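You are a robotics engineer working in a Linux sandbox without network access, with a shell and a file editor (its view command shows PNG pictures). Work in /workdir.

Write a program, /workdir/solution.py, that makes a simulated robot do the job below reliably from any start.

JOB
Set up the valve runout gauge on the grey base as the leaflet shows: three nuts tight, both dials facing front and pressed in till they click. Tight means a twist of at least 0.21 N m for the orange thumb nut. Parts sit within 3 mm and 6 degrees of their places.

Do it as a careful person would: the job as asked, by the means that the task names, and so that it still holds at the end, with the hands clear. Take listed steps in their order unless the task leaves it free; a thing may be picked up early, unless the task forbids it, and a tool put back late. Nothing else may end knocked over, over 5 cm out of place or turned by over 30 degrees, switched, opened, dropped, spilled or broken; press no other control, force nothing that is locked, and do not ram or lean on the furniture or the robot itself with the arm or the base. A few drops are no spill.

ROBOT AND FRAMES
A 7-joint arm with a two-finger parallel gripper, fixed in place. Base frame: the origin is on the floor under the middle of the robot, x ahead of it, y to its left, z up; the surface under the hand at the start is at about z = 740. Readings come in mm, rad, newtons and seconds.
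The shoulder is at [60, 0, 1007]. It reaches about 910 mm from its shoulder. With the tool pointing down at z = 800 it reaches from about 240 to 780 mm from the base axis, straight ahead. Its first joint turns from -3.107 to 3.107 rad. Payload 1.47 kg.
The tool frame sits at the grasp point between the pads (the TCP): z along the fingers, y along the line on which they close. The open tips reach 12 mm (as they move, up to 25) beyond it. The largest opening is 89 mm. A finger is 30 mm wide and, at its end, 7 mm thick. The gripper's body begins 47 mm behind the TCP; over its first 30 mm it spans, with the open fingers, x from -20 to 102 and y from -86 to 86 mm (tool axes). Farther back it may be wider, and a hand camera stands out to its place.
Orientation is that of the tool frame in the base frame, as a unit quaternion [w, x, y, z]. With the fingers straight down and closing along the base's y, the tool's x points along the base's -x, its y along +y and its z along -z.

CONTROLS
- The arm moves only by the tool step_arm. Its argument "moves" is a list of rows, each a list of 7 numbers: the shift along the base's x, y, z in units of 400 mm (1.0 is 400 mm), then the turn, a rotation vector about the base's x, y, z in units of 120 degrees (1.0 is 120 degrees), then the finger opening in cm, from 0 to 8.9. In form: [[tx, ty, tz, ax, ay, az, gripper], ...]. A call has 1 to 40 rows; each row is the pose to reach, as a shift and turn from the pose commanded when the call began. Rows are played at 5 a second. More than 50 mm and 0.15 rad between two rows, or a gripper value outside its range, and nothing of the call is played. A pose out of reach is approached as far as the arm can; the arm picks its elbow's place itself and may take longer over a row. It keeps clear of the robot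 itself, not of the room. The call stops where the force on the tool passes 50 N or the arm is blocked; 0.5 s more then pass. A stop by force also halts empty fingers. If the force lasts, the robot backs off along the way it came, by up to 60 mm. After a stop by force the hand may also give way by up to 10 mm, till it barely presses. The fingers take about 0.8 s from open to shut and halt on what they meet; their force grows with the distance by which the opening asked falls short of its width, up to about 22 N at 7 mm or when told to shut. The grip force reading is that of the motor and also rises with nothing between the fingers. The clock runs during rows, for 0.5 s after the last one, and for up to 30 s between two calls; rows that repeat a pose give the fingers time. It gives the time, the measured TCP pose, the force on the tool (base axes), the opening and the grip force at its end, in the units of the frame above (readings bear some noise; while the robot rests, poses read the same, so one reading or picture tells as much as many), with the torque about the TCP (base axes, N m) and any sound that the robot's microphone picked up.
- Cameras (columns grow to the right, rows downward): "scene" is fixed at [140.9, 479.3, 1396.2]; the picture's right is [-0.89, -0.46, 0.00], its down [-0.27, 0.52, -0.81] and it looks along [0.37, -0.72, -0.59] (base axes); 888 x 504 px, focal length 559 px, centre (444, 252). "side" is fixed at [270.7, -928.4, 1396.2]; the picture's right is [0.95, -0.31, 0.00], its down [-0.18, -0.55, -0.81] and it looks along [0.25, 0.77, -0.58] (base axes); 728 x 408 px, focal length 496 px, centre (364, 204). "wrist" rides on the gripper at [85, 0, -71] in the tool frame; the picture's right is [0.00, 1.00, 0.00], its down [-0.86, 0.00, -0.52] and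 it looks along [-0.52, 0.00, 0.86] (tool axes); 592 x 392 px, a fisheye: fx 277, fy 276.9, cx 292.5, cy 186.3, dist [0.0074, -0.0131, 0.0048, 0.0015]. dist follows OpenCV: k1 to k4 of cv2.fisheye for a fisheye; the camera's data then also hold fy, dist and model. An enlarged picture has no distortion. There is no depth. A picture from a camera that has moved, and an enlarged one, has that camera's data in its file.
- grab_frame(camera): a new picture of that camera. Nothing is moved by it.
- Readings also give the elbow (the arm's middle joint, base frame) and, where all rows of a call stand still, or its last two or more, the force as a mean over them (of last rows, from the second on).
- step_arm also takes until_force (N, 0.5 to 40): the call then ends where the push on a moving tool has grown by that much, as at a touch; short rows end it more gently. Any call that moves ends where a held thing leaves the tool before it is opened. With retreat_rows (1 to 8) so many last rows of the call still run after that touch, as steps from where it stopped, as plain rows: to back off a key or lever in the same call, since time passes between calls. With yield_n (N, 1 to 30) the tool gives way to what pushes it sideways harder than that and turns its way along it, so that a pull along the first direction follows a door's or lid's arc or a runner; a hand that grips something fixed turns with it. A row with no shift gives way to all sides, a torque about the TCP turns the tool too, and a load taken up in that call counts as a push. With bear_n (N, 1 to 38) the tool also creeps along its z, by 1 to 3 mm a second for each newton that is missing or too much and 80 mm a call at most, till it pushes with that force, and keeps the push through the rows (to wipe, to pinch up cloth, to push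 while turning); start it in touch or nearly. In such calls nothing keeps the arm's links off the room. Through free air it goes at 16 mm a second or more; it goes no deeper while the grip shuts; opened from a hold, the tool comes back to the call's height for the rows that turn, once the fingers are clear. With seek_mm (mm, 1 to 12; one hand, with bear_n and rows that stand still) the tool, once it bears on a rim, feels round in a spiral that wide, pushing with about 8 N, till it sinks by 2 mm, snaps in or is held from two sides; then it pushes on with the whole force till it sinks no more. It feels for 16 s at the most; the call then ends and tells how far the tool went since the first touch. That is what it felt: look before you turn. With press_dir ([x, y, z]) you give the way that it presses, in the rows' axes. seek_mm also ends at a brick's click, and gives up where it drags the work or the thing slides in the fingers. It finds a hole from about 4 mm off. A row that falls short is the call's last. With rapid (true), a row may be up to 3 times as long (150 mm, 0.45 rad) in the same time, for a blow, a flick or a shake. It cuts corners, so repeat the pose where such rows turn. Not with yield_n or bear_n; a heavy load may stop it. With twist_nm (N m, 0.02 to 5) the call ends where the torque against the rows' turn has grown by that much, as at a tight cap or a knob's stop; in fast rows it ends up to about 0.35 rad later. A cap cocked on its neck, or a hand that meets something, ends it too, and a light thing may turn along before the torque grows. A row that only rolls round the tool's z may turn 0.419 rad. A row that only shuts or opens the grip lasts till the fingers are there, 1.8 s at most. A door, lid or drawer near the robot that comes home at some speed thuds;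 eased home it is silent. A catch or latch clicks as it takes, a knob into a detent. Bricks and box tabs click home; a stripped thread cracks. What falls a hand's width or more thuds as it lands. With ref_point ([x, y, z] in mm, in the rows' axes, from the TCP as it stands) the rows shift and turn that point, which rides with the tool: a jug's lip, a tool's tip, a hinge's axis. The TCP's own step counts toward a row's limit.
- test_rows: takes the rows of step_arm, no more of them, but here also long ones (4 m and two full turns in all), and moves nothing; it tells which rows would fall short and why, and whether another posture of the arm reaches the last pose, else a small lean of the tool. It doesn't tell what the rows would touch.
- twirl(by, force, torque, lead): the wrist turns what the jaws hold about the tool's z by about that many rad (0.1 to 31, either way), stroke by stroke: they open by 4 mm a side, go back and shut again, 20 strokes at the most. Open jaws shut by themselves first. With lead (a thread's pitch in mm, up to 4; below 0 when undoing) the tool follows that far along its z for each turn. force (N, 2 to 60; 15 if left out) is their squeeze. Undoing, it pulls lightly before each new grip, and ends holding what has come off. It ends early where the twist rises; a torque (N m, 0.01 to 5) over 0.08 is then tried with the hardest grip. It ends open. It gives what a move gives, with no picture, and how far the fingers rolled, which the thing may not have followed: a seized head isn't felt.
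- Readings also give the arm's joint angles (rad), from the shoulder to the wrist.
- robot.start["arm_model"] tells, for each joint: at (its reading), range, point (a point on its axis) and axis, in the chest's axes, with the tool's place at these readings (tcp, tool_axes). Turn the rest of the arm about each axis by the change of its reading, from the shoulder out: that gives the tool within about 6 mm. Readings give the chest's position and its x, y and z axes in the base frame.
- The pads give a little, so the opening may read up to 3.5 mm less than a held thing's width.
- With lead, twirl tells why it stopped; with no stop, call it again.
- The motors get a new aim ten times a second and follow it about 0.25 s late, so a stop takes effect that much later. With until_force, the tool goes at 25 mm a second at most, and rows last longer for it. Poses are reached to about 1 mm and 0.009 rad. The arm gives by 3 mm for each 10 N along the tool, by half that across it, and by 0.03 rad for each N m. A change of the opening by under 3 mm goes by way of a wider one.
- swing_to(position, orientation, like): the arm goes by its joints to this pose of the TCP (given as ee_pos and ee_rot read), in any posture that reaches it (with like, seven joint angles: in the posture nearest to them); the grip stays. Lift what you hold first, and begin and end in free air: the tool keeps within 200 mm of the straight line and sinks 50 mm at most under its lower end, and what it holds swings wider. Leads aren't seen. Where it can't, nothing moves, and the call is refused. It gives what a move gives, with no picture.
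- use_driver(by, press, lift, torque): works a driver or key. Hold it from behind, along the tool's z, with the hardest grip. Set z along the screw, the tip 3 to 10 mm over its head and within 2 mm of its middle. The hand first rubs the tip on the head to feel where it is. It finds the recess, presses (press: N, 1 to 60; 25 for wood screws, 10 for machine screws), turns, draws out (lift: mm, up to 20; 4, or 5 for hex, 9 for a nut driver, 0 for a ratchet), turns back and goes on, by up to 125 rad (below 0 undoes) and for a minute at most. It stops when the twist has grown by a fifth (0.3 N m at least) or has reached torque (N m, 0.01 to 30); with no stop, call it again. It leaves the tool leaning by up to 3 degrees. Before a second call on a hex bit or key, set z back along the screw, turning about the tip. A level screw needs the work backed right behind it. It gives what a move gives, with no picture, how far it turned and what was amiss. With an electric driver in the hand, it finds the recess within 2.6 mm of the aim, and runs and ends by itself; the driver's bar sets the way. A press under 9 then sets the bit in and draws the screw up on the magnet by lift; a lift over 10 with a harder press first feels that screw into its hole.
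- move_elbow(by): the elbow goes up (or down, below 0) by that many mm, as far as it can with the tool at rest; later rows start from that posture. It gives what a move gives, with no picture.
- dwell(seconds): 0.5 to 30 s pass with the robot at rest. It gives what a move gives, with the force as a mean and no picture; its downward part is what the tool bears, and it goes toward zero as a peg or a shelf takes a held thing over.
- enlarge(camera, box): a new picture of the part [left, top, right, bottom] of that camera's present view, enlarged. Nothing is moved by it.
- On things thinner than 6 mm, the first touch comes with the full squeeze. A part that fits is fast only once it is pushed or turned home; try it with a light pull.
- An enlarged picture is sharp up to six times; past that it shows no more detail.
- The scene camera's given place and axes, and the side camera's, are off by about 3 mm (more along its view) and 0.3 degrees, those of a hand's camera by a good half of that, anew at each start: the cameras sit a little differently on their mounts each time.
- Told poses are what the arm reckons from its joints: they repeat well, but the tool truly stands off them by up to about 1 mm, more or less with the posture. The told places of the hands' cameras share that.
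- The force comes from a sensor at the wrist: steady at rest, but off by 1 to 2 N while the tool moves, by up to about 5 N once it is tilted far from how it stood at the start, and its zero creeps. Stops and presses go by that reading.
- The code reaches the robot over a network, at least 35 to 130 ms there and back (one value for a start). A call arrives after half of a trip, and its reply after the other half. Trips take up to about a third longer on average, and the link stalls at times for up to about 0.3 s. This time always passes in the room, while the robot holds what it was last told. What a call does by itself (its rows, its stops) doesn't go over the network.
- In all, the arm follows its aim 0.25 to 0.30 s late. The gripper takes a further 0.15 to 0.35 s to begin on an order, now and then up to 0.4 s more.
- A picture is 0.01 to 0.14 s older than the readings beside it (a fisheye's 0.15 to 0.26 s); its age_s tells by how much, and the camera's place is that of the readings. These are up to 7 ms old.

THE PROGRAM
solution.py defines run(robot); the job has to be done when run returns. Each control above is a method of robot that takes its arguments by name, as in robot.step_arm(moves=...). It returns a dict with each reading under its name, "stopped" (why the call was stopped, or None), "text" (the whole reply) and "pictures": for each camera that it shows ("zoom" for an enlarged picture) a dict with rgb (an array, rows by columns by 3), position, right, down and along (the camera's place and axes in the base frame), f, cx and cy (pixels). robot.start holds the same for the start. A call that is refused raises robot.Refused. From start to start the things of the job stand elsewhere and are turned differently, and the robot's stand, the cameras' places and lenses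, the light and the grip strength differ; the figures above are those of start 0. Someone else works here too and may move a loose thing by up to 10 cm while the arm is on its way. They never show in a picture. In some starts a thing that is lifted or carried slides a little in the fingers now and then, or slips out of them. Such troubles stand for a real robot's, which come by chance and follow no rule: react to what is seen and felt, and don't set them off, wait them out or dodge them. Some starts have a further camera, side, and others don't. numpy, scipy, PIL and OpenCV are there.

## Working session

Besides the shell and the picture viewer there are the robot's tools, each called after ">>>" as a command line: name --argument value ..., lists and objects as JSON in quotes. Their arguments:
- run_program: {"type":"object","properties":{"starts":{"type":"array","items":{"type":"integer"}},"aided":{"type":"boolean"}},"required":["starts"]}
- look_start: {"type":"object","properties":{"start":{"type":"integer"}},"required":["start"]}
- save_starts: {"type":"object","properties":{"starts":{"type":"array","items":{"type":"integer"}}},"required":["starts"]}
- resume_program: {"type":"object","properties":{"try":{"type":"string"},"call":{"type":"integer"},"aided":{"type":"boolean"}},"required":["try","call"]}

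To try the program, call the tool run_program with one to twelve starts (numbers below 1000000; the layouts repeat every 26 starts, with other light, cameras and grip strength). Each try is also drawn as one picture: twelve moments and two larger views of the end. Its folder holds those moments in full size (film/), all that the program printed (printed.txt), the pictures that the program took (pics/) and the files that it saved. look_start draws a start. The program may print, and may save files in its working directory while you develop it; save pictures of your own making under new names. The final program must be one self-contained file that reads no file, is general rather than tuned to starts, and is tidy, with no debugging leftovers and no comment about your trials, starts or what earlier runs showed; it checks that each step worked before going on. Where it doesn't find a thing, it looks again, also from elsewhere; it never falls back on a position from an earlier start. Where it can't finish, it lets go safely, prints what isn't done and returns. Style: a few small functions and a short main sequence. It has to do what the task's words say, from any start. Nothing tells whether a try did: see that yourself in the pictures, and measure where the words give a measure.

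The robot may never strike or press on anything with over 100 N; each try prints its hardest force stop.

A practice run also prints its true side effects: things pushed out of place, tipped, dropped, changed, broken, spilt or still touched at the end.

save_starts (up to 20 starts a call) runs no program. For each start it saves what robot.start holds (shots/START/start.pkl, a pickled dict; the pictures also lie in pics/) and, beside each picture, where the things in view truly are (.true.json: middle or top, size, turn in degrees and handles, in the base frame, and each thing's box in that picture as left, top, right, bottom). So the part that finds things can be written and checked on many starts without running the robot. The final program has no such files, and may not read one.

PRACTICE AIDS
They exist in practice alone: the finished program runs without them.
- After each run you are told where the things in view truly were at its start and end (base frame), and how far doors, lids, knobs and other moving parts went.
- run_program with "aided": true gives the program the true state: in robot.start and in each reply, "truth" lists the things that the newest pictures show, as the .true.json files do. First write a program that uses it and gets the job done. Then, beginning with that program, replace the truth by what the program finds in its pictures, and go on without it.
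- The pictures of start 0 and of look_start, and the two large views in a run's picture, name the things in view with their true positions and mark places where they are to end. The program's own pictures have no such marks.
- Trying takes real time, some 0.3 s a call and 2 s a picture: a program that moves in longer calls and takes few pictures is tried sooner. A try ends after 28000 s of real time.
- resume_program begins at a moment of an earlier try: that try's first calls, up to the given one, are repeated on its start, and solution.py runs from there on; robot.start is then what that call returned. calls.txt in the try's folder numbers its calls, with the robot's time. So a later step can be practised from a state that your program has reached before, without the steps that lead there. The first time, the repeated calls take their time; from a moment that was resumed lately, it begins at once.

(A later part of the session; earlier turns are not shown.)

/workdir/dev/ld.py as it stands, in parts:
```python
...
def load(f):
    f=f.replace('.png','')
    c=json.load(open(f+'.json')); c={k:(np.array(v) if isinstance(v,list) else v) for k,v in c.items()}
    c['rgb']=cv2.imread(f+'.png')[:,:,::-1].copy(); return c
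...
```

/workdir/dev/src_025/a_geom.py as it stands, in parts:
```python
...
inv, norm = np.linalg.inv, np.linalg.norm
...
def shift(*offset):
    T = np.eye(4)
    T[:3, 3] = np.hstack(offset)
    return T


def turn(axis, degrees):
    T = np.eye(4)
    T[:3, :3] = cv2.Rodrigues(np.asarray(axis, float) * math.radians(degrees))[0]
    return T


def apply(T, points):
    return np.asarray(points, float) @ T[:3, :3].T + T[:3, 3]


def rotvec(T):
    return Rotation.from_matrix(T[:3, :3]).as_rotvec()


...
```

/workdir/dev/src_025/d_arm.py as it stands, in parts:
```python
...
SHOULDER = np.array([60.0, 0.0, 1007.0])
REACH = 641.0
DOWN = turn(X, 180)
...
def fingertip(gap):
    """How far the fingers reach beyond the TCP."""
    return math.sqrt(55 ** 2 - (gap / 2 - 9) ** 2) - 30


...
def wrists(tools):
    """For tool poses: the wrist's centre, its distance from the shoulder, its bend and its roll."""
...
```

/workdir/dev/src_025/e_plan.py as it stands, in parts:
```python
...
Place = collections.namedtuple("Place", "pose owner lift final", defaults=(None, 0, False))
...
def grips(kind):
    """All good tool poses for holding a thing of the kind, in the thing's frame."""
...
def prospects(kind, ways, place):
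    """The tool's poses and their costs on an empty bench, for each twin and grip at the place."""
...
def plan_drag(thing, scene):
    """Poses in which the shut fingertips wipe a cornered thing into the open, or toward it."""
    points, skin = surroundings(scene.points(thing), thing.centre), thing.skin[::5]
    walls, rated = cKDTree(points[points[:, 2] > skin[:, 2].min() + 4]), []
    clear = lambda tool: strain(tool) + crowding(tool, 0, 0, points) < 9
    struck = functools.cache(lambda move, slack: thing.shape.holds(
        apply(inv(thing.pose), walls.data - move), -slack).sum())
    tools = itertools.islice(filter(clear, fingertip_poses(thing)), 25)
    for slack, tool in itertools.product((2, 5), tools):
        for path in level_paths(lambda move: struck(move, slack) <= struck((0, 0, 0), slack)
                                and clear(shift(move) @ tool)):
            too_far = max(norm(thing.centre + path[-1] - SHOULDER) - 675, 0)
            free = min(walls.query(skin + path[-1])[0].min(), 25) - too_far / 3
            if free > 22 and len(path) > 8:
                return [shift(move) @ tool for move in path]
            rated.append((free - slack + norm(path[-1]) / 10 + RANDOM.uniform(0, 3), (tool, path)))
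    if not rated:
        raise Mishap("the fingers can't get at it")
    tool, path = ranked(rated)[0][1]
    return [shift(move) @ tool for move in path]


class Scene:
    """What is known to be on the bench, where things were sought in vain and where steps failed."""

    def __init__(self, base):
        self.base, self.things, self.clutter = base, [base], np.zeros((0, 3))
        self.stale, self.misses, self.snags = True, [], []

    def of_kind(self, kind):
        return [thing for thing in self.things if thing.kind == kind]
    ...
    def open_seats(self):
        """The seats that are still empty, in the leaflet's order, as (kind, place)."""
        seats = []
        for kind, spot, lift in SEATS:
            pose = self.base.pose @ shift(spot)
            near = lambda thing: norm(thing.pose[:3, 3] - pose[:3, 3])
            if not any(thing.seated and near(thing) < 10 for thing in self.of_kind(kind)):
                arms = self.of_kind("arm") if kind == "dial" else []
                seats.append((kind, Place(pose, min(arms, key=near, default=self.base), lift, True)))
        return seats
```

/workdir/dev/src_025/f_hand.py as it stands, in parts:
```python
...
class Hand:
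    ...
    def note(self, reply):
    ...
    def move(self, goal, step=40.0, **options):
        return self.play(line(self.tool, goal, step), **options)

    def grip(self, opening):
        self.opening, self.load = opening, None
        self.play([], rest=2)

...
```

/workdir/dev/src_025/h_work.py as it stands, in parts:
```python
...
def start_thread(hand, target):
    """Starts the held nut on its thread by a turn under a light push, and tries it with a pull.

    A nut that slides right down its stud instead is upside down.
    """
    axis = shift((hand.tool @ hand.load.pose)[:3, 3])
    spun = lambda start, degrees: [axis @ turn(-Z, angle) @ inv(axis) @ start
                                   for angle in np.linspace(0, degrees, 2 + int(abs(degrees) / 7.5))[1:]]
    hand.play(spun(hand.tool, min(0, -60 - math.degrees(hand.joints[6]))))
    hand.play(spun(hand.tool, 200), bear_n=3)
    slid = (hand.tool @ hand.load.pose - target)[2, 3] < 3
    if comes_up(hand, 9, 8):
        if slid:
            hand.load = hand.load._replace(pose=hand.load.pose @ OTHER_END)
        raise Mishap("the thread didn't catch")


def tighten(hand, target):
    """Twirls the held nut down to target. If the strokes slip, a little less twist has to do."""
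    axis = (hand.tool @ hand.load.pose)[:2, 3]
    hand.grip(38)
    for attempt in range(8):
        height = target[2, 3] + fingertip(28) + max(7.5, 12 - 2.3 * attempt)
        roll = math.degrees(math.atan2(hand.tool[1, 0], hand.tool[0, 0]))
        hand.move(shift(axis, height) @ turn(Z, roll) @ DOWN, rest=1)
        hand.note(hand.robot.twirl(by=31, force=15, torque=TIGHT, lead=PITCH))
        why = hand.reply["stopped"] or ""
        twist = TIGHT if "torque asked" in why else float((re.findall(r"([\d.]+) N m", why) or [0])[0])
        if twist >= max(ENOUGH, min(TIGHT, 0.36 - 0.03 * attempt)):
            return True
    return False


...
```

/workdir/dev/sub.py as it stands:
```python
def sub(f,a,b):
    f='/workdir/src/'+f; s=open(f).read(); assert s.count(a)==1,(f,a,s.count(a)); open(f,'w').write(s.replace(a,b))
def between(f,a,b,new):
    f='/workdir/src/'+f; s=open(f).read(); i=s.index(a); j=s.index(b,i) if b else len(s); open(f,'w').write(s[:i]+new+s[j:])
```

View /workdir/runs/025_start13/film.png

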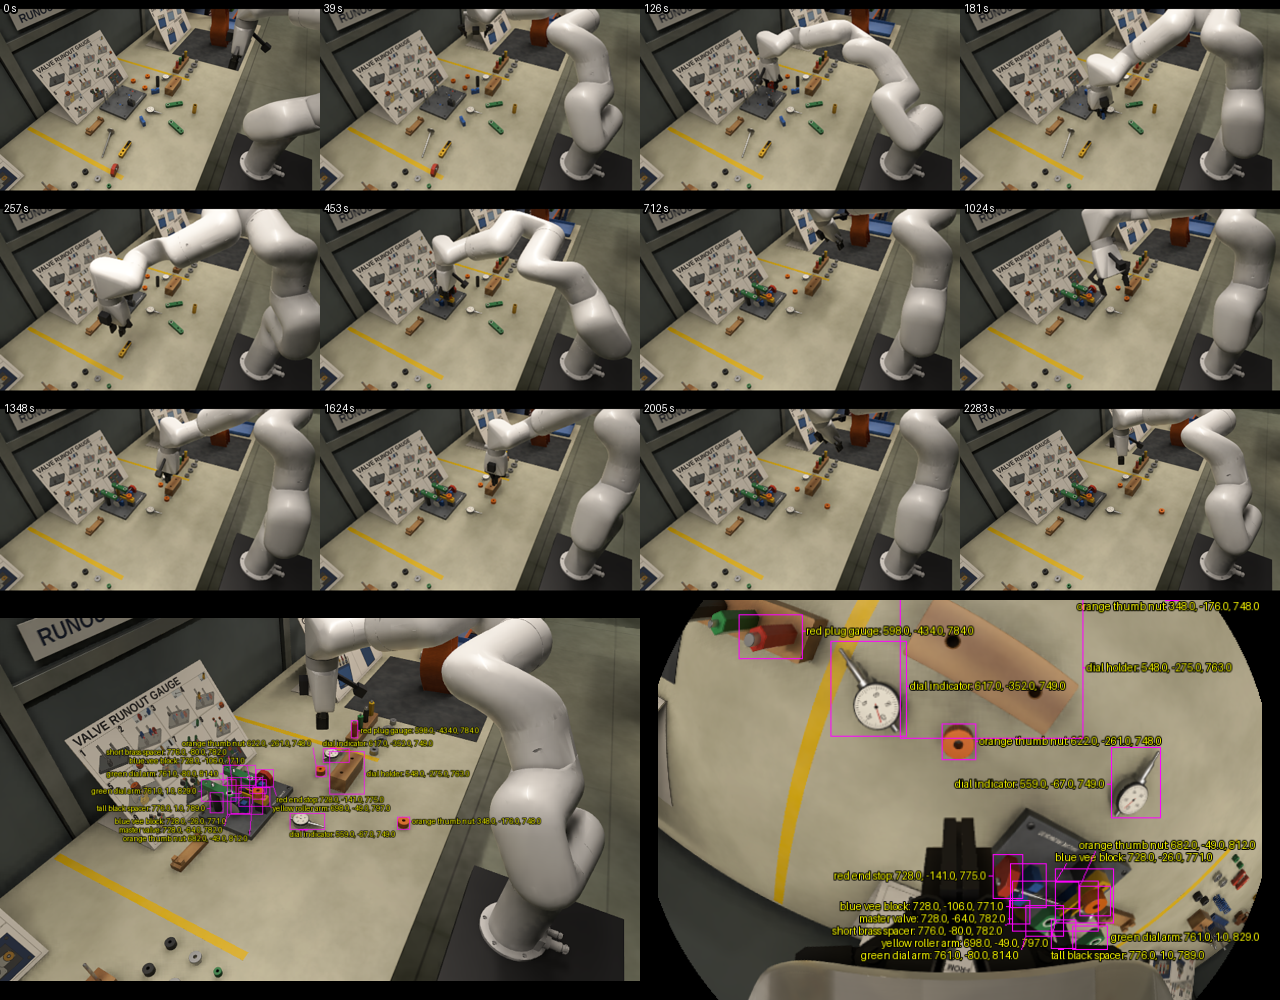

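```bash
cd /workdir/dev; python3 - <<'E'
from sub import *
sub('e_plan.py','''class Scene:''','''def leaning(seat):
    """A nut's seat, tipped toward the robot as little as lets the hand reach it along its axis."""
    sideways, pivot = np.cross(seat[:3, 3] - SHOULDER, Z), shift(seat[:3, 3] + 14 * Z)
    for degrees in np.linspace(0, 5, 21):
        pose = pivot @ turn(sideways / norm(sideways), degrees) @ inv(pivot) @ seat
        if wrists(pose @ shift(0, 0, 50) @ DOWN)[1] < REACH - 0.5:
            break
    return pose


class Scene:''')
sub('e_plan.py','''                seats.append((kind, Place(pose, min(arms, key=near, default=self.base), lift, True)))
''','''                owner = min(arms, key=near, default=self.base)
                seats.append((kind, Place(leaning(pose) if kind == "nut" else pose, owner, lift, True)))
''')
sub('e_plan.py','''            too_far = max(norm(thing.centre + path[-1] - SHOULDER) - 675, 0)
            free = min(walls.query(skin + path[-1])[0].min(), 25) - too_far / 3
''','''            awkward = max(abs(norm(thing.centre + path[-1] - SHOULDER) - 550) - 125, 0)
            free = min(walls.query(skin + path[-1])[0].min(), 25) - awkward / 3
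''')
sub('h_work.py','''    axis = shift((hand.tool @ hand.load.pose)[:3, 3])
    spun''','''    axis = shift((hand.tool @ hand.load.pose - target)[:3, 3]) @ target
    spun''')
between('h_work.py','    axis = (hand.tool @ hand.load.pose)[:2, 3]','        hand.note(hand.robot.twirl','''    axis = target @ shift(apply(inv(target) @ hand.tool @ hand.load.pose, 8 * Z)[:2], 0)
    hand.grip(38)
    for attempt in range(8):
        height, local = fingertip(28) + max(7.5, 12 - 2.3 * attempt), inv(axis) @ hand.tool
        roll = math.degrees(math.atan2(local[1, 0], local[0, 0]))
        hand.move(axis @ shift(0, 0, height) @ turn(Z, roll) @ DOWN, rest=1)
''')
E
python3 - <<'E'
from data import *
for p in ((776,1,836),(776,-80,822),(726,251,836),(726,170,822),(726,151,836),(776,-130,822)):
    T=shift(p); L=leaning(T)
    print(p,[round(float(wrists(T@shift(0,0,h)@DOWN)[1]),1) for h in (31,39,50)],np.degrees(rotvec(L)).round(2),[round(float(wrists(L@shift(0,0,h)@DOWN)[1]),1) for h in (31,39,50)])
    t,c=prospects('nut',grips('nut'),Place(L,None,12,True)); print('   ',np.isfinite(c).sum(),c.min())
E
sed -n '/^def start_thread/,/^def screw_on/p' ../src/h_work.py; cd ..; python3 dev/build.py dev
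```

```text
(776, 1, 836) [648.9, 650.3, 652.3] [ 0.  -2.5  0. ] [637.0, 638.0, 639.6]
    154 1.761865596738989
(776, -80, 822) [651.1, 652.3, 654.1] [-0.31 -2.73  0.  ] [638.1, 638.9, 640.1]
    132 1.8034146882843594
(726, 251, 836) [644.7, 646.0, 648.1] [ 0.53 -1.4   0.  ] [637.5, 638.7, 640.4]
    132 1.7659846749897588
(726, 170, 822) [618.4, 619.6, 621.5] [0. 0. 0.] [618.4, 619.6, 621.5]
    168 1.1109929094068824
(726, 151, 836) [616.3, 617.7, 619.8] [0. 0. 0.] [616.3, 617.7, 619.8]
    168 1.0392404361629333
(776, -130, 822) [658.3, 659.5, 661.3] [-0.76 -4.18  0.  ] [638.3, 638.8, 639.7]
    132 1.8313074721440674
def start_thread(hand, target):
    """Starts the held nut on its thread by a turn under a light push, and tries it with a pull.

    A nut that slides right down its stud instead is upside down.
    """
    axis = shift((hand.tool @ hand.load.pose - target)[:3, 3]) @ target
    spun = lambda start, degrees: [axis @ turn(-Z, angle) @ inv(axis) @ start
                                   for angle in np.linspace(0, degrees, 2 + int(abs(degrees) / 7.5))[1:]]
    hand.play(spun(hand.tool, min(0, -60 - math.degrees(hand.joints[6]))))
    hand.play(spun(hand.tool, 200), bear_n=3)
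    slid = (hand.tool @ hand.load.pose - target)[2, 3] < 3
    if comes_up(hand, 9, 8):
        if slid:
            hand.load = hand.load._replace(pose=hand.load.pose @ OTHER_END)
        raise Mishap("the thread didn't catch")


def tighten(hand, target):
    """Twirls the held nut down to target. If the strokes slip, a little less twist has to do."""
    axis = target @ shift(apply(inv(target) @ hand.tool @ hand.load.pose, 8 * Z)[:2], 0)
    hand.grip(38)
    for attempt in range(8):
        height, local = fingertip(28) + max(7.5, 12 - 2.3 * attempt), inv(axis) @ hand.tool
        roll = math.degrees(math.atan2(local[1, 0], local[0, 0]))
        hand.move(axis @ shift(0, 0, height) @ turn(Z, roll) @ DOWN, rest=1)
        hand.note(hand.robot.twirl(by=31, force=15, torque=TIGHT, lead=PITCH))
        why = hand.reply["stopped"] or ""
        twist = TIGHT if "torque asked" in why else float((re.findall(r"([\d.]+) N m", why) or [0])[0])
        if twist >= max(ENOUGH, min(TIGHT, 0.36 - 0.03 * attempt)):
            return True
    return False


def screw_on(hand, target):
```

```bash
cd /workdir && wc -l src/*.py solution.py && ls runs | tail -20
```

```text
   170 src/a_geom.py
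   121 src/b_things.py
   143 src/c_vision.py
   229 src/c_wsearch.py
   124 src/d_arm.py
   296 src/e_plan.py
   140 src/f_hand.py
   134 src/g_survey.py
   318 src/h_work.py
    22 src/z_main.py
  1768 solution.py
  3465 total
022_start84
022_start85
022_start87
022_start88
022_start89
022_start90
023_start88
024_start88
025_start13
025_start14
025_start15
025_start16
025_start17
025_start18
025_start19
025_start20
025_start21
025_start22
025_start23
025_start24
```

```bash
cd /workdir && cat src/e_plan.py
```

```text
# ---------------------------------------------------------------- planning grips and hand-overs

SPARE = 10.0        # how much wider than a thing the fingers open
HOVER = 60.0        # how far short of a grip the hand stops to look
HAND_OVER = 4.0     # the cost of setting a thing down and taking it again
SNAG = 2.5          # the cost of a pose of the tool in which something has gone wrong
RANDOM = np.random.default_rng(0)

# Where the pads may bear: closing axis, width, and the middle and half sides of the patch.
PINCHES = {
    "vee": [(Y, 14, (0, 0, 14), (22, 0, 13)), (X, 44, (0, 0, 15), (0, 7, 15))],
    "stop": [(X, 44, (0, 0, 13), (0, 7, 11)), (Y, 23, (0, 0, 26), (2, 0, 2))],
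    "valve": [(X, 7, (0, 5, 0), (0, 26, 0))],
    "roller": [(Y, 20, (-3, 0, 9), (12, 0, 9)), (X, 82, (16, 0, 11), (0, 1, 1)),
               (Z, 18, (-5, 0, 9), (14, 9, 0))],
    "arm": [(Y, 22, (-15, 0, 7), (38, 0, 7)), (Z, 14, (-15, 0, 7), (38, 10, 0))],
    "nut": [(Y, 28, (0, 0, 8), (0, 0, 8))],
    "black": [(Y, 20, (0, 0, 44), (0, 0, 22))],
    "brass": [(Y, 20, (0, 0, 32), (0, 0, 20))],
    "dial": [(Y, 42, (-2, 0, 0), (6, 0, 0)), (X, 17, (0, 0, 0), (0, 10, 10))]}
# How far a thing may be tipped about its x and its y (degrees) and still fall on its feet.
TIPS = {"arm": (42, 69), "roller": (32, 60), "nut": (40, 40), "vee": (12, 42), "stop": (10, 35)}
ROUND_THE_BEZEL = [turn(X, angle) for angle in (15, -15, 30, -30, 45, -45)]

# A place for a thing: its pose, the thing that bears it, how far it slides in from above,
# and whether it is the thing's seat in the gauge.
Place = collections.namedtuple("Place", "pose owner lift final", defaults=(None, 0, False))
# Tool poses in a thing's frame, with the thing's width, the fingers' opening and a cost for each.
Grips = collections.namedtuple("Grips", "poses widths openings costs")
# One carry: the tool's pose for taking the thing, the thing's pose in the hand, and where it goes.
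Step = collections.namedtuple("Step", "cost thing tool held width opening place")


@functools.lru_cache(None)
def grips(kind):
    """All good tool poses for holding a thing of the kind, in the thing's frame."""
    found = []
    for axis, width, middle, half in PINCHES[kind]:
        patch = np.array(list(itertools.product(*(np.linspace(-h, h, h + 1) for h in half)))) + middle
        tip, boxes = fingertip(width), hand_boxes(width, width + SPARE)
        for roll, angle in itertools.product((0, 180), range(0, 360, 15)):
            facing = shift(middle) @ turn(axis, angle) @ turn(np.cross(Y, axis), 90) @ turn(Z, roll)
            for bite, offset in itertools.product((-7, -4, -1, 2, 5, 8, 11, 15, 20), (0, -5, 5, -10, 10)):
                tool = facing @ shift(offset, 0, bite - tip)
                x, _, z = apply(inv(tool), patch).T
                depth = np.minimum(16 - abs(x), 19.5 - abs(z - tip + 19.5))
                if depth.max() > 4 and room(tool, boxes, SHAPES[kind].skin, 3) > 2:
                    borne = patch[depth > 0]
                    cost = (6 / (2 + norm(borne.std(0))) + norm(borne.mean(0) - middle) / 12
                            + max(0, 9 - depth.max()) / 3 + abs(offset) / 30)
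                    found.append((tool, width, min(width + SPARE, 89), cost + 4 * (width > 70)))
    if kind == "dial":
        found += [(spin @ tool, 42, opening, cost + 0.6) for tool, width, opening, cost in found
                  for spin in ROUND_THE_BEZEL if width == 42 and cost < 2.2
                  and room(spin @ tool, hand_boxes(width, opening), SHAPES[kind].skin, 3) > 2]
    return Grips(*map(np.array, zip(*found)))


def tightness(gap, least):
    return np.where(gap < least, np.inf, np.clip((least + 3.5 - gap) / 1.9, 0, None) ** 2)


def prospects(kind, ways, place):
    """The tool's poses and their costs on an empty bench, for each twin and grip at the place."""
    tools = place.pose @ np.array(TWINS[kind])[:, None] @ ways.poses
    cost = np.where(tools[..., 2, 2] < -0.37, ways.costs, np.inf)
    if kind == "nut" and place.lift:
        off_axis = norm(apply(inv(place.pose), tools[..., :3, 3])[..., :2], axis=-1)
        cost[(tools[..., 2, 2] > -0.995) | (off_axis > 2.5)] = np.inf
    for width, opening in set(zip(ways.widths, ways.openings)):
        some = np.isfinite(cost) & (ways.widths == width)
        cost[some] += tightness(bench_room(tools[some], hand_boxes(width, opening)), 1.5)
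    some = np.isfinite(cost)
    before = shift(0, 0, place.lift + 5) @ tools[some] if place.lift else tools[some] @ shift(0, 0, -25)
    cost[some] += np.maximum(strain(tools[some]), strain(before))
    return tools, cost


def surroundings(points, centre):
    """The points near centre, thinned out where only the bulk of the hand can come."""
    far = norm(points - centre, axis=1)
    return np.vstack([points[far < 70], thinned(points[(far >= 70) & (far < 380)], 7)])


def crowding(tool, width, opening, points):
    """The cost of the hand's nearness to the points, as it comes in along the tool's z and shuts."""
    boxes = hand_boxes(width, opening)
    boxes[:, 0] -= (0, (opening - width) / 2, HOVER)
    boxes[5:] += np.array([-2, 2])[:, None]
    cost = tightness(room(tool, boxes, points, 5), 1.0)
    if cost >= 9:
        return np.inf
    return cost + tightness(norm(points - wrists(tool)[0], axis=1).min(initial=99), 66)


def cheapest_chain(table, ends):
    """The cheapest way from place 0 to one of the ends, as its cost and a list of (place, grip)."""
    left = np.where(ends, 0, np.inf)
    for _ in range(4 if len(table) > 2 else 1):
        onward = table + left[:, None]
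        onward[0] = np.inf
        totals = table + onward.min(0)
        left = np.where(ends, 0, totals.min(1) + HAND_OVER)
    chain, place = [], 0
    while np.isfinite(left[0]) and not ends[place]:
        way = totals[place].argmin()
        chain += [(place, way), (onward[:, way].argmin(), way)]
        place = chain[-1][0]
    return left[0], chain


def first_step(thing, ways, places, ends, scene):
    """Plans from the first of the places to an end, testing for room only what the plan uses."""
    tools, costs = map(np.array, zip(*(prospects(thing.kind, ways, place) for place in places)))
    snags = sum((abs(tools - snag) < (0.3, 0.3, 0.3, 15)).all((-2, -1)) for snag in scene.snags)
    costs += np.where(snags < 3, SNAG * snags, np.inf)
    table, points, tested, near = costs.min(1), scene.points(thing), set(), {}
    while True:
        cost, chain = cheapest_chain(table, np.array(ends))
        chain = [(place, costs[place, :, way].argmin(), way) for place, way in chain]
        if tested.issuperset(chain):
            break
        for place, twin, way in set(chain) - tested:
            if place not in near:
                near[place] = surroundings(points, apply(places[place].pose, thing.shape.centre))
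            costs[place, twin, way] += crowding(
                tools[place, twin, way], ways.widths[way], ways.openings[way], near[place])
            table[place, way] = costs[place, :, way].min()
        tested.update(chain)
    if not chain:
        return None
    take, give, way = tools[chain[0]], tools[chain[1]], chain[0][2]
    held = inv(take) @ places[0].pose
    log("plan", thing.kind, cost, "steps", len(chain) // 2, "tested", len(tested), "w", ways.widths[way], ways.openings[way], "polar", np.degrees(to_polar(take)[3:]).round(), np.degrees(to_polar(give)[3:]).round(), "grip", ways.poses[way][:3, 3].round())  # DEV
    return Step(cost, thing, take, held, ways.widths[way], ways.openings[way],
                places[chain[1][0]]._replace(pose=give @ held))


def free_spot(thing, scene):
    """A spot of the bench that is easy to reach and far from everything but the thing."""
    spots = np.mgrid[380:640:10, -280:281:10].reshape(2, -1).T + (0, scene.base.centre[1])
    free = np.minimum(cKDTree(scene.points(thing)[:, :2]).query(spots)[0], 120)
    return spots[np.argmax(free - abs(norm(spots - SHOULDER[:2], axis=1) - 450) / 6)]


def resting_places(thing, scene):
    """Places where the thing may be set down for a while: on the free bench, or in the holder."""
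    spot, others = free_spot(thing, scene), cKDTree(scene.points(thing))
    lies = LYING[thing.kind][:{"valve": 1, "arm": 4, "roller": 4}.get(thing.kind, 2)]
    poses = [shift(spot, 0) @ T for lie in lies for T in headings(thing.kind, laid(thing.kind, lie), 12)]
    places = [Place(T) for T in poses if others.query(apply(T, thing.shape.skin[::9]))[0].min() > 8]
    for holder in scene.of_kind("holder") if thing.kind == "dial" else ():
        for pose in holder.pose @ np.array(KEEPERS["dial"][1]):
            if all(norm(other.centre - pose[:3, 3]) > 40 for other in scene.others(thing, holder)):
                places.append(Place(pose, holder, 36))
    return places


def plan_to_seat(thing, seat, scene):
    """The first step of the easiest way to the seat, with changes of grip if they are needed."""
    ways, places = grips(thing.kind), [Place(thing.pose), seat]
    step = first_step(thing, ways, places, [False, True], scene)
    if step and step.cost < 2 * HAND_OVER + 4:
        return step
    places += resting_places(thing, scene)
    return first_step(thing, ways, places, [place is seat for place in places], scene)


def plan_upright(thing, scene):
    """The first step toward letting go of an overturned thing so that it falls on its feet.

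    A nut that is upside down gets there by way of its side.
    """
    if thing.kind not in TIPS or thing.pose[2, 2] > 0.7:
        return None
    spot, places = free_spot(thing, scene), [Place(thing.pose)] + resting_places(thing, scene)
    tips = [turn(axis, part * most) for axis, most in zip((X, Y), TIPS[thing.kind]) for part in (-1, 1)]
    if thing.kind == "nut" and thing.pose[2, 2] < -0.7:
        tips = [turn(X, 100)]
    tipped = [Place(shift(spot, 2) @ T)
              for tip in tips for T in headings(thing.kind, laid(thing.kind, tip), 12)]
    ends = [False] * len(places) + [True] * len(tipped)
    return first_step(thing, grips(thing.kind), places + tipped, ends, scene)


def plan_aside(thing, scene, ways):
    """A step to a resting place."""
    places = [Place(thing.pose)] + resting_places(thing, scene)
    return first_step(thing, ways, places, [place is not places[0] for place in places], scene)


def next_step(parts, seat, scene):
    """Brings one of the parts nearer to the seat, or takes away what is in its way."""
    steps = ([step for thing in parts if (step := plan_to_seat(thing, seat, scene))]
             or [step for thing in parts if (step := plan_upright(thing, scene))])
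    if steps:
        return min(steps, key=lambda step: step.cost)
    neighbours = [thing for thing in scene.others(*parts) if thing.kind in PINCHES and not thing.seated
                  and any(cKDTree(part.skin).query(thing.skin)[0].min() < 25 for part in parts)]
    return next(filter(None, (plan_aside(thing, scene, grips(thing.kind)) for thing in neighbours)), None)


def fingertip_poses(thing):
    """Poses in which the shut fingertips bear on the top of the thing, the easiest first."""
    skin = thing.skin
    tops = thinned(skin[skin[:, 2] > skin[:, 2].max() - 2.5], 12)
    leans = [turn(Z, heading) @ turn(Y, lean) @ turn(Z, roll) @ DOWN for roll in range(0, 360, 30)
             for lean, heading in [(0, 0), *itertools.product((20, 40), range(0, 360, 60))]]
    tools = np.array([shift(top) @ lean @ shift(0, 0, -fingertip(0)) for top in tops for lean in leans])
    costs = strain(tools) + norm((tools[:, :3, 3] - thing.centre)[:, :2], axis=1) / 15
    return tools[np.argsort(costs + RANDOM.uniform(0, 0.5, len(costs)))[:np.isfinite(costs).sum()]]


def level_paths(passable, step=5):
    """Chains of level shifts that are all passable, the shortest first."""
    steps = sorted(itertools.product((-step, 0, step), repeat=2), key=norm)
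    queue, seen = [[(0, 0, 0)]], set()
    for path in queue:
        if len(path) > 3:
            yield path
        for dx, dy in steps if len(path) < 40 else ():
            move = (path[-1][0] + dx, path[-1][1] + dy, 0)
            if move not in seen and passable(move):
                queue.append(path + [move])
            seen.add(move)


def plan_drag(thing, scene):
    """Poses in which the shut fingertips wipe a cornered thing into the open, or toward it."""
    points, skin = surroundings(scene.points(thing), thing.centre), thing.skin[::5]
    walls, rated = cKDTree(points[points[:, 2] > skin[:, 2].min() + 4]), []
    clear = lambda tool: strain(tool) + crowding(tool, 0, 0, points) < 9
    struck = functools.cache(lambda move, slack: thing.shape.holds(
        apply(inv(thing.pose), walls.data - move), -slack).sum())
    tools = itertools.islice(filter(clear, fingertip_poses(thing)), 25)
    for slack, tool in itertools.product((2, 5), tools):
        for path in level_paths(lambda move: struck(move, slack) <= struck((0, 0, 0), slack)
                                and clear(shift(move) @ tool)):
            awkward = max(abs(norm(thing.centre + path[-1] - SHOULDER) - 550) - 125, 0)
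            free = min(walls.query(skin + path[-1])[0].min(), 25) - awkward / 3
            if free > 22 and len(path) > 8:
                return [shift(move) @ tool for move in path]
            rated.append((free - slack + norm(path[-1]) / 10 + RANDOM.uniform(0, 3), (tool, path)))
    if not rated:
        raise Mishap("the fingers can't get at it")
    tool, path = ranked(rated)[0][1]
    return [shift(move) @ tool for move in path]


def leaning(seat):
    """A nut's seat, tipped toward the robot as little as lets the hand reach it along its axis."""
    sideways, pivot = np.cross(seat[:3, 3] - SHOULDER, Z), shift(seat[:3, 3] + 14 * Z)
    for degrees in np.linspace(0, 5, 21):
        pose = pivot @ turn(sideways / norm(sideways), degrees) @ inv(pivot) @ seat
        if wrists(pose @ shift(0, 0, 50) @ DOWN)[1] < REACH - 0.5:
            break
    return pose


class Scene:
    """What is known to be on the bench, where things were sought in vain and where steps failed."""

    def __init__(self, base):
        self.base, self.things, self.clutter = base, [base], np.zeros((0, 3))
        self.stale, self.misses, self.snags = True, [], []

    def of_kind(self, kind):
        return [thing for thing in self.things if thing.kind == kind]

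    def others(self, *left_out):
        return [thing for thing in self.things if thing not in left_out]

    def points(self, *left_out):
        return np.vstack([self.clutter] + [thing.skin for thing in self.others(*left_out)])

    def on_base(self, thing):
        below = apply(inv(self.base.pose), [thing.centre]) * (1, 1, 0) - 8 * Z
        return self.base.shape.holds(below, 10).any()

    def doubts(self, thing):
        """How often a close look failed to find such a thing at its place."""
        return sum(miss.kind == thing.kind and norm(miss.centre - thing.centre) < 6 for miss in self.misses)

    def open_seats(self):
        """The seats that are still empty, in the leaflet's order, as (kind, place)."""
        seats = []
        for kind, spot, lift in SEATS:
            pose = self.base.pose @ shift(spot)
            near = lambda thing: norm(thing.pose[:3, 3] - pose[:3, 3])
            if not any(thing.seated and near(thing) < 10 for thing in self.of_kind(kind)):
                arms = self.of_kind("arm") if kind == "dial" else []
                owner = min(arms, key=near, default=self.base)
                seats.append((kind, Place(leaning(pose) if kind == "nut" else pose, owner, lift, True)))
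        return seats
```

```bash
cd /workdir && cat src/h_work.py src/z_main.py
```

```text
# ---------------------------------------------------------------- taking and setting parts

PITCH = 1.25                    # of the nuts' thread
TIGHT, ENOUGH = 0.32, 0.22      # the twist that a nut gets, and the least that will do (N m)
# How far short of its seat a part is set down, to be screwed or pushed home from there.
LEAD_IN = {"nut": (0, 0, 8), "valve": (0, 3, 0)}


def best_fit(shape, guesses, views, spread, margin, **options):
    """The fit from the first guess, unless another is better by a margin that grows with its distance."""
    first, share = fit(shape, guesses[0], views, spread, **options)
    fits = [fit(shape, guess, views, spread, **options) for guess in guesses[1:] if share < 0.93]

    def worth(pair):
        away = norm(apply(pair[0], shape.vertices) - apply(first, shape.vertices), axis=1).mean()
        return pair[1] - margin * min(away / 6 + 0.1, 1) - 0.002 * away

    return max([(first, share)] + fits, key=worth)


def side_views(hand, scene, thing):
    """A further view of the valve, which the gripping hand sees along its stem, or of a doubtful thing."""
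    if thing.kind == "valve":
        across = math.degrees(math.atan2(thing.pose[1, 0], thing.pose[0, 0]))
        tools = np.array([viewpoint(thing.centre, 230, across + side, 0) for side in (0, 180)])
        tool = within_reach(tools[np.argmin(wrists(tools)[1] + 50 * abs(wrists(tools)[3]))])
    elif scene.doubts(thing):
        tool = best_viewpoint(thing.centre, 270, (400, thing.centre[1]))
    else:
        return []
    hand.travel(tool, scene.points(), 89)
    return [hand.look(thing.centre)]


def confirm(scene, thing, views):
    """Corrects the pose of a loose thing by close views of it."""
    others = scene.others(thing)
    guesses = [shift(x, y, 0) @ thing.pose for x, y in itertools.product((0, -7, 7), repeat=2)]
    pose = best_fit(thing.shape, guesses, views, (4, 4, 0.7, 1, 1, 5), 0.04, blockers=solids(others))[0]
    sure, pose = judge(thing.kind, pose, views, others, (0.5,) * 6, (0.8,))
    if thing.kind == "dial":
        sure, pose = propped(thing.kind, sure, pose, views, others)
    log("confirm", thing.kind, sure, difference(pose, thing.pose), draw=[(thing.shape, pose)])  # DEV
    if sure < max(0.65, 0.8 - 0.05 * scene.doubts(thing)):
        scene.misses.append(thing)
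        raise Mishap("it isn't where it was seen")
    thing.pose = pose


def find_in_hand(hand, view, margin=0.15):
    """Corrects the pose of the load, which may have slid or turned between the pads."""
    thing, held = hand.load[:2]
    pads = shift(0, 0, fingertip(hand.gap) - 8)
    guesses = [hand.tool @ shift(x, 0, z) @ pads @ turn(Y, angle) @ inv(pads) @ held
               for x, z, angle in itertools.product((0, -7, 7), (0, -7, 7), (0, -14, 14))]
    twist = 0.4
    if thing.kind == "dial" and hand.gap > 30:
        twist, guesses = 3, guesses + [guesses[0] @ turn(X, angle) for angle in range(-15, 16, 5)]
    spread = (3, 0.5, 2, twist, 4, twist)
    pose, share = best_fit(thing.shape, guesses, [view], spread, margin, axes=hand.tool)
    log("held", share, difference(inv(hand.tool) @ pose, held), draw=[(thing.shape, pose)])  # DEV
    if share < 0.4:
        raise Mishap("it doesn't sit in the fingers as it should")
    thing.pose, hand.load = pose, hand.load._replace(pose=inv(hand.tool) @ pose)


def take(hand, scene, step):
    """Grips a thing as planned, unless it has moved so that a new plan is due."""
    thing, planned = step.thing, step.thing.pose
    views = side_views(hand, scene, thing)
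    if not hand.travel(step.tool @ shift(0, 0, -HOVER), scene.points(), step.opening):
        raise Mishap("the hand didn't get to it")
    confirm(scene, thing, views + [hand.look(thing.centre)])
    tool = thing.pose @ inv(planned) @ step.tool
    if norm((tool - step.tool)[:3, 3]) > 4 or norm(rotvec(tool @ inv(step.tool))) > 0.1:
        return
    above = tool @ shift(0, 0, 10 - HOVER)
    if hand.play(map(within_reach, line(hand.tool, above) + line(above, tool, 5)), rest=1, until_force=6):
        hand.grip(0)
    log("gripped", hand.gap, step.width, hand.force, difference(hand.tool, tool))  # DEV
    if hand.opening or not -4.8 < hand.gap - step.width < 2.5:
        let_go(hand, step.width)
        raise Mishap("the grip failed")
    slack = (inv(hand.tool) @ tool)[:3, 3] * (1, 0, 1)
    hand.load = Load(thing, shift(slack) @ step.held, step.width)


def let_go(hand, width):
    hand.grip(max(hand.opening, min(width + SPARE, 89)))
    hand.move(hand.tool @ shift(0, 0, -HOVER), 20, rest=4)


def comes_up(hand, height, force):
    """Lifts the load unless it resists that force; tells whether it came."""
    start = hand.tool
    hand.move(within_reach(shift(0, 0, height) @ start), min(height / 8, 5), rest=3, until_force=force)
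    came = hand.tool[2, 3] - start[2, 3] > (0.7 * height if hand.reply["stopped"] else 4)
    if not came:
        hand.move(start, 2)
    return came


def line_up(hand, scene, place, margin):
    """Brings the load over the place and sees both. Returns the pose that the load is to take."""
    thing, owner, target = hand.load.thing, place.owner, place.pose
    tool, points = target @ inv(hand.load.pose), scene.points(thing)
    if not hand.travel(within_reach(shift(0, 0, place.lift + 12) @ tool), points):
        raise Mishap("the hand didn't get to its place")
    view = hand.look(target[:3, 3] + place.lift * Z)
    if thing.kind != "valve":
        find_in_hand(hand, view, margin)
    if owner:
        others = solids(scene.others(owner))
        seen, share = fit(owner.shape, owner.pose, [view], (1.5, 1.5, 1, 0.1, 0.1, 2), others)
        log("owner", share, difference(seen, owner.pose), draw=[(owner.shape, seen)])  # DEV
        if 0 < share < 0.45:
            raise Mishap("its place isn't as it was seen")
        mouth = target[:3, 3] + (place.lift - (61 if thing.kind == "dial" else 0)) * Z
        target = shift(apply(seen @ inv(owner.pose), mouth) - mouth) @ target
    tool, boxes = target @ inv(hand.load.pose), hand_boxes(hand.gap, hand.gap) + [[1], [-1]]
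    if min(room(tool, boxes, points), bench_room(tool, boxes)) < 0.1 or wrists(tool)[1] > REACH + 6:
        raise Mishap("it has slid too far in the fingers")
    return target


def lower(hand, seated, lift, force):
    """Lowers the tool toward the pose seated while it makes headway; returns the height left."""
    heights = np.r_[np.arange(lift + 2, max(lift - 6, 4), -1.5), np.arange(lift - 6, 4, -5),
                    np.arange(4, -4, -1.5)]
    free, left = hand.force, hand.tool[2, 3] - seated[2, 3]
    for _ in range(6):
        before = left
        hand.play([shift(0, 0, h) @ seated for h in heights[heights < left]], until_force=force)
        left = hand.tool[2, 3] - seated[2, 3]
        log("lowered", difference(hand.tool, seated), hand.force - free)  # DEV
        if left < 1.5 or before - left < 0.7:
            break
        seated = shift((hand.tool - seated)[:2, 3] + 0.15 * (hand.force - free)[:2], 0) @ seated
    return left


def slide_in(hand, target, lift):
    """Sets the load down at target, feeling for the way in if it stands on a rim."""
    seated, kind = target @ inv(hand.load.pose), hand.load.thing.kind
    hand.move(shift(0, 0, lift + 5) @ seated, rest=2)
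    left = lower(hand, seated, lift, 7 if lift and kind not in LEAD_IN else 3)
    if left > max(2.2, lift - 6) and lift and kind != "valve":
        hand.play([], rest=2, bear_n=8, seek_mm=3, press_dir=[0, 0, -1])
        log("sought", difference(hand.tool, seated), hand.force)  # DEV
        left = lower(hand, shift((hand.tool - seated)[:2, 3], 0) @ seated, lift, 7)
    return left if norm((hand.tool - seated)[:2, 3]) < 5.5 else math.inf


def start_thread(hand, target):
    """Starts the held nut on its thread by a turn under a light push, and tries it with a pull.

    A nut that slides right down its stud instead is upside down.
    """
    axis = shift((hand.tool @ hand.load.pose - target)[:3, 3]) @ target
    spun = lambda start, degrees: [axis @ turn(-Z, angle) @ inv(axis) @ start
                                   for angle in np.linspace(0, degrees, 2 + int(abs(degrees) / 7.5))[1:]]
    hand.play(spun(hand.tool, min(0, -60 - math.degrees(hand.joints[6]))))
    hand.play(spun(hand.tool, 200), bear_n=3)
    slid = (hand.tool @ hand.load.pose - target)[2, 3] < 3
    if comes_up(hand, 9, 8):
        if slid:
            hand.load = hand.load._replace(pose=hand.load.pose @ OTHER_END)
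        raise Mishap("the thread didn't catch")


def tighten(hand, target):
    """Twirls the held nut down to target. If the strokes slip, a little less twist has to do."""
    axis = target @ shift(apply(inv(target) @ hand.tool @ hand.load.pose, 8 * Z)[:2], 0)
    hand.grip(38)
    for attempt in range(8):
        height, local = fingertip(28) + max(7.5, 12 - 2.3 * attempt), inv(axis) @ hand.tool
        roll = math.degrees(math.atan2(local[1, 0], local[0, 0]))
        hand.move(axis @ shift(0, 0, height) @ turn(Z, roll) @ DOWN, rest=1)
        hand.note(hand.robot.twirl(by=31, force=15, torque=TIGHT, lead=PITCH))
        why = hand.reply["stopped"] or ""
        twist = TIGHT if "torque asked" in why else float((re.findall(r"([\d.]+) N m", why) or [0])[0])
        if twist >= max(ENOUGH, min(TIGHT, 0.36 - 0.03 * attempt)):
            return True
    return False


def screw_on(hand, target):
    start_thread(hand, target)
    return tighten(hand, target)


def press_home(hand, target):
    """Presses the held dial into its collet till it clicks, and keeps a light push on it."""
    for force in (15, 28):
        if hand.sound != "snap":
            left = (hand.tool @ hand.load.pose - target)[2, 3]
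            hand.move(shift(0, 0, -left - 12) @ hand.tool, 1.5, until_force=force)
            log("pressed", difference(hand.tool @ hand.load.pose, target))  # DEV
    hand.move(shift(0, 0, -1.5) @ hand.tool, 0.5)
    return hand.sound == "snap"


def push_to_anvil(hand, target):
    """Slides the held valve along the vees till its tip touches the stop."""
    hand.move(shift(0, 0, 0.7) @ hand.tool)
    for force in (3, 5):
        start = hand.tool  # DEV
        hand.move(shift(-7 * target[:3, 1]) @ hand.tool, 0.7, until_force=force)
        log("pushed", difference(hand.tool, start), hand.force)  # DEV
    return True


def inspect(hand, scene, thing, place, home):
    """Looks where the thing has come to rest, and notes it as seated if it is home in its seat."""
    target, views = thing.pose, [hand.look(thing.centre)]
    views += side_views(hand, scene, thing) if place.final else []
    guesses = [shift(0, 0, height) @ target for height in (0, 4, 8, 12)]
    spread = (1.5, 1.5, 3, 3, 3, 4) if thing.kind != "valve" or place.final else FLAT
    others = solids(scene.others(thing))
    thing.pose, share = best_fit(thing.shape, guesses, views, spread, 0.1, blockers=others)
    miss = difference(thing.pose, target)
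    log("inspect", share, miss, draw=[(thing.shape, thing.pose)])  # DEV
    if share < 0.7:
        raise Mishap("it isn't where it was put")
    level = -4.5 < miss[2] < 2.5 and math.degrees(norm(miss[3:])) < (4 if thing.kind == "dial" else 6)
    if home and place.final and level and norm(miss[:2]) < 2.2 and hand.sound != "pop":
        thing.pose, thing.seated = place.pose, True


def put(hand, scene, place):
    """Sets the load in its place, screws or pushes it home if it needs that, and lets go."""
    thing, width = hand.load.thing, hand.load.width
    finish = place.final and {"nut": screw_on, "dial": press_home, "valve": push_to_anvil}.get(thing.kind)
    lead = shift(LEAD_IN.get(thing.kind, (0, 0, 0)) if place.final else (0, 0, 0))
    lift, hand.sound = place.lift - lead[2, 3], None
    for margin in (0.15, 0.05, 0):
        target = line_up(hand, scene, place, margin)
        above = hand.tool[2, 3]
        left = slide_in(hand, target @ lead, lift)
        if left < (8 if finish is press_home or thing.kind == "valve" else 2.5 if lift else 4):
            break
        hand.move(shift(0, 0, above - hand.tool[2, 3]) @ hand.tool, 10)
    else:
        raise Mishap("it doesn't go in")
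    home = finish(hand, target) if finish else True
    let_go(hand, width)
    thing.pose = target
    inspect(hand, scene, thing, place, home)


def leave_fast(hand, scene, place):
    """Lets go of a load that won't come up. In its seat, a dial has clicked and a nut is on its thread."""
    thing, width = hand.load.thing, hand.load.width
    home = place.final and thing.kind in ("nut", "dial") and norm((thing.pose - place.pose)[:3, 3]) < 12
    if home and thing.kind == "nut":
        home = tighten(hand, place.pose)
        thing.pose = shift(0, 0, (place.pose - thing.pose)[2, 3]) @ thing.pose
    let_go(hand, width)
    if not home:
        raise Mishap("it is stuck")
    inspect(hand, scene, thing, place, home)


def set_down(hand, scene):
    """Sets the load down on the free bench, in the grip it has."""
    thing, held, width = hand.load
    thing.pose, opening = hand.tool @ held, min(width + SPARE, 89)
    step = plan_aside(thing, scene, Grips(inv(held)[None], *np.array([[width], [opening], [0]])))
    if step and not step.place.owner:
        pose = step.place.pose
    else:
        pose = laid(thing.kind, shift(-thing.pose[:3, 3]) @ thing.pose, 0, free_spot(thing, scene))
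    tool = pose @ inv(held)
    hand.travel(shift(0, 0, 25) @ tool, scene.points(thing))
    hand.move(shift(0, 0, -8) @ tool, 2, until_force=4)
    let_go(hand, width)
    thing.pose = pose


def drag(hand, scene, thing):
    """Wipes a cornered thing into the open with the shut fingertips."""
    path = plan_drag(thing, scene)
    log("drag", thing.kind, path[0], path[-1])  # DEV
    if hand.travel(path[0] @ shift(0, 0, -35), scene.points()):
        hand.move(path[0] @ shift(0, 0, 5), 3, until_force=3)
        pressing = shift(0, 0, (hand.tool - path[0])[2, 3] - 2)
        hand.play([pressing @ tool for tool in path], until_force=20)
        hand.move(hand.tool @ shift(0, 0, -35), 5)


def advance(hand, scene):
    """Does one carry toward the first empty seat. After a mishap the bench is surveyed anew."""
    if hand.load:
        set_down(hand, scene)
    if scene.stale:
        survey(hand, scene)
    scene.stale = True
    kind, seat = scene.open_seats()[0]
    parts = [thing for thing in scene.of_kind(kind) if not thing.seated]
    if not parts:
        raise Mishap("it isn't on the bench")
    parts = list(filter(scene.on_base, parts)) or parts
    step = next_step(parts, seat, scene)
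    if not step:
        return drag(hand, scene, parts[RANDOM.integers(len(parts))])
    scene.snags.append(step.tool)
    take(hand, scene, step)
    scene.snags[-1] = step.place.pose @ inv(step.held)
    if hand.load and comes_up(hand, 48, 15):
        if step.thing.kind != "valve":
            find_in_hand(hand, hand.look(hand.tool[:3, 3]))
        put(hand, scene, step.place)
    elif hand.load:
        leave_fast(hand, scene, step.place)
    scene.snags.pop()
    scene.stale = False


def run(robot):
    hand, tries, trouble = Hand(robot), collections.Counter(), "it doesn't stay in its place"
    base = find_base(hand)
    if not base:
        print("Nothing is fitted: the grey base isn't in sight.")
        return
    scene = Scene(base)
    while (seats := scene.open_seats()) and tries[len(seats)] < 20:
        tries[len(seats)] += 1
        try:
            advance(hand, scene)
        except (Mishap, robot.Refused) as mishap:
            trouble = str(mishap)
            log("MISHAP", trouble)  # DEV
    with contextlib.suppress(Mishap, robot.Refused):
        if hand.load:
            set_down(hand, scene)
    hand.move(within_reach(shift(0, 0, 100) @ hand.tool))
    if seats:
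        print(f"Not fitted: {', '.join(kind for kind, _ in seats)} ({trouble}).")
```

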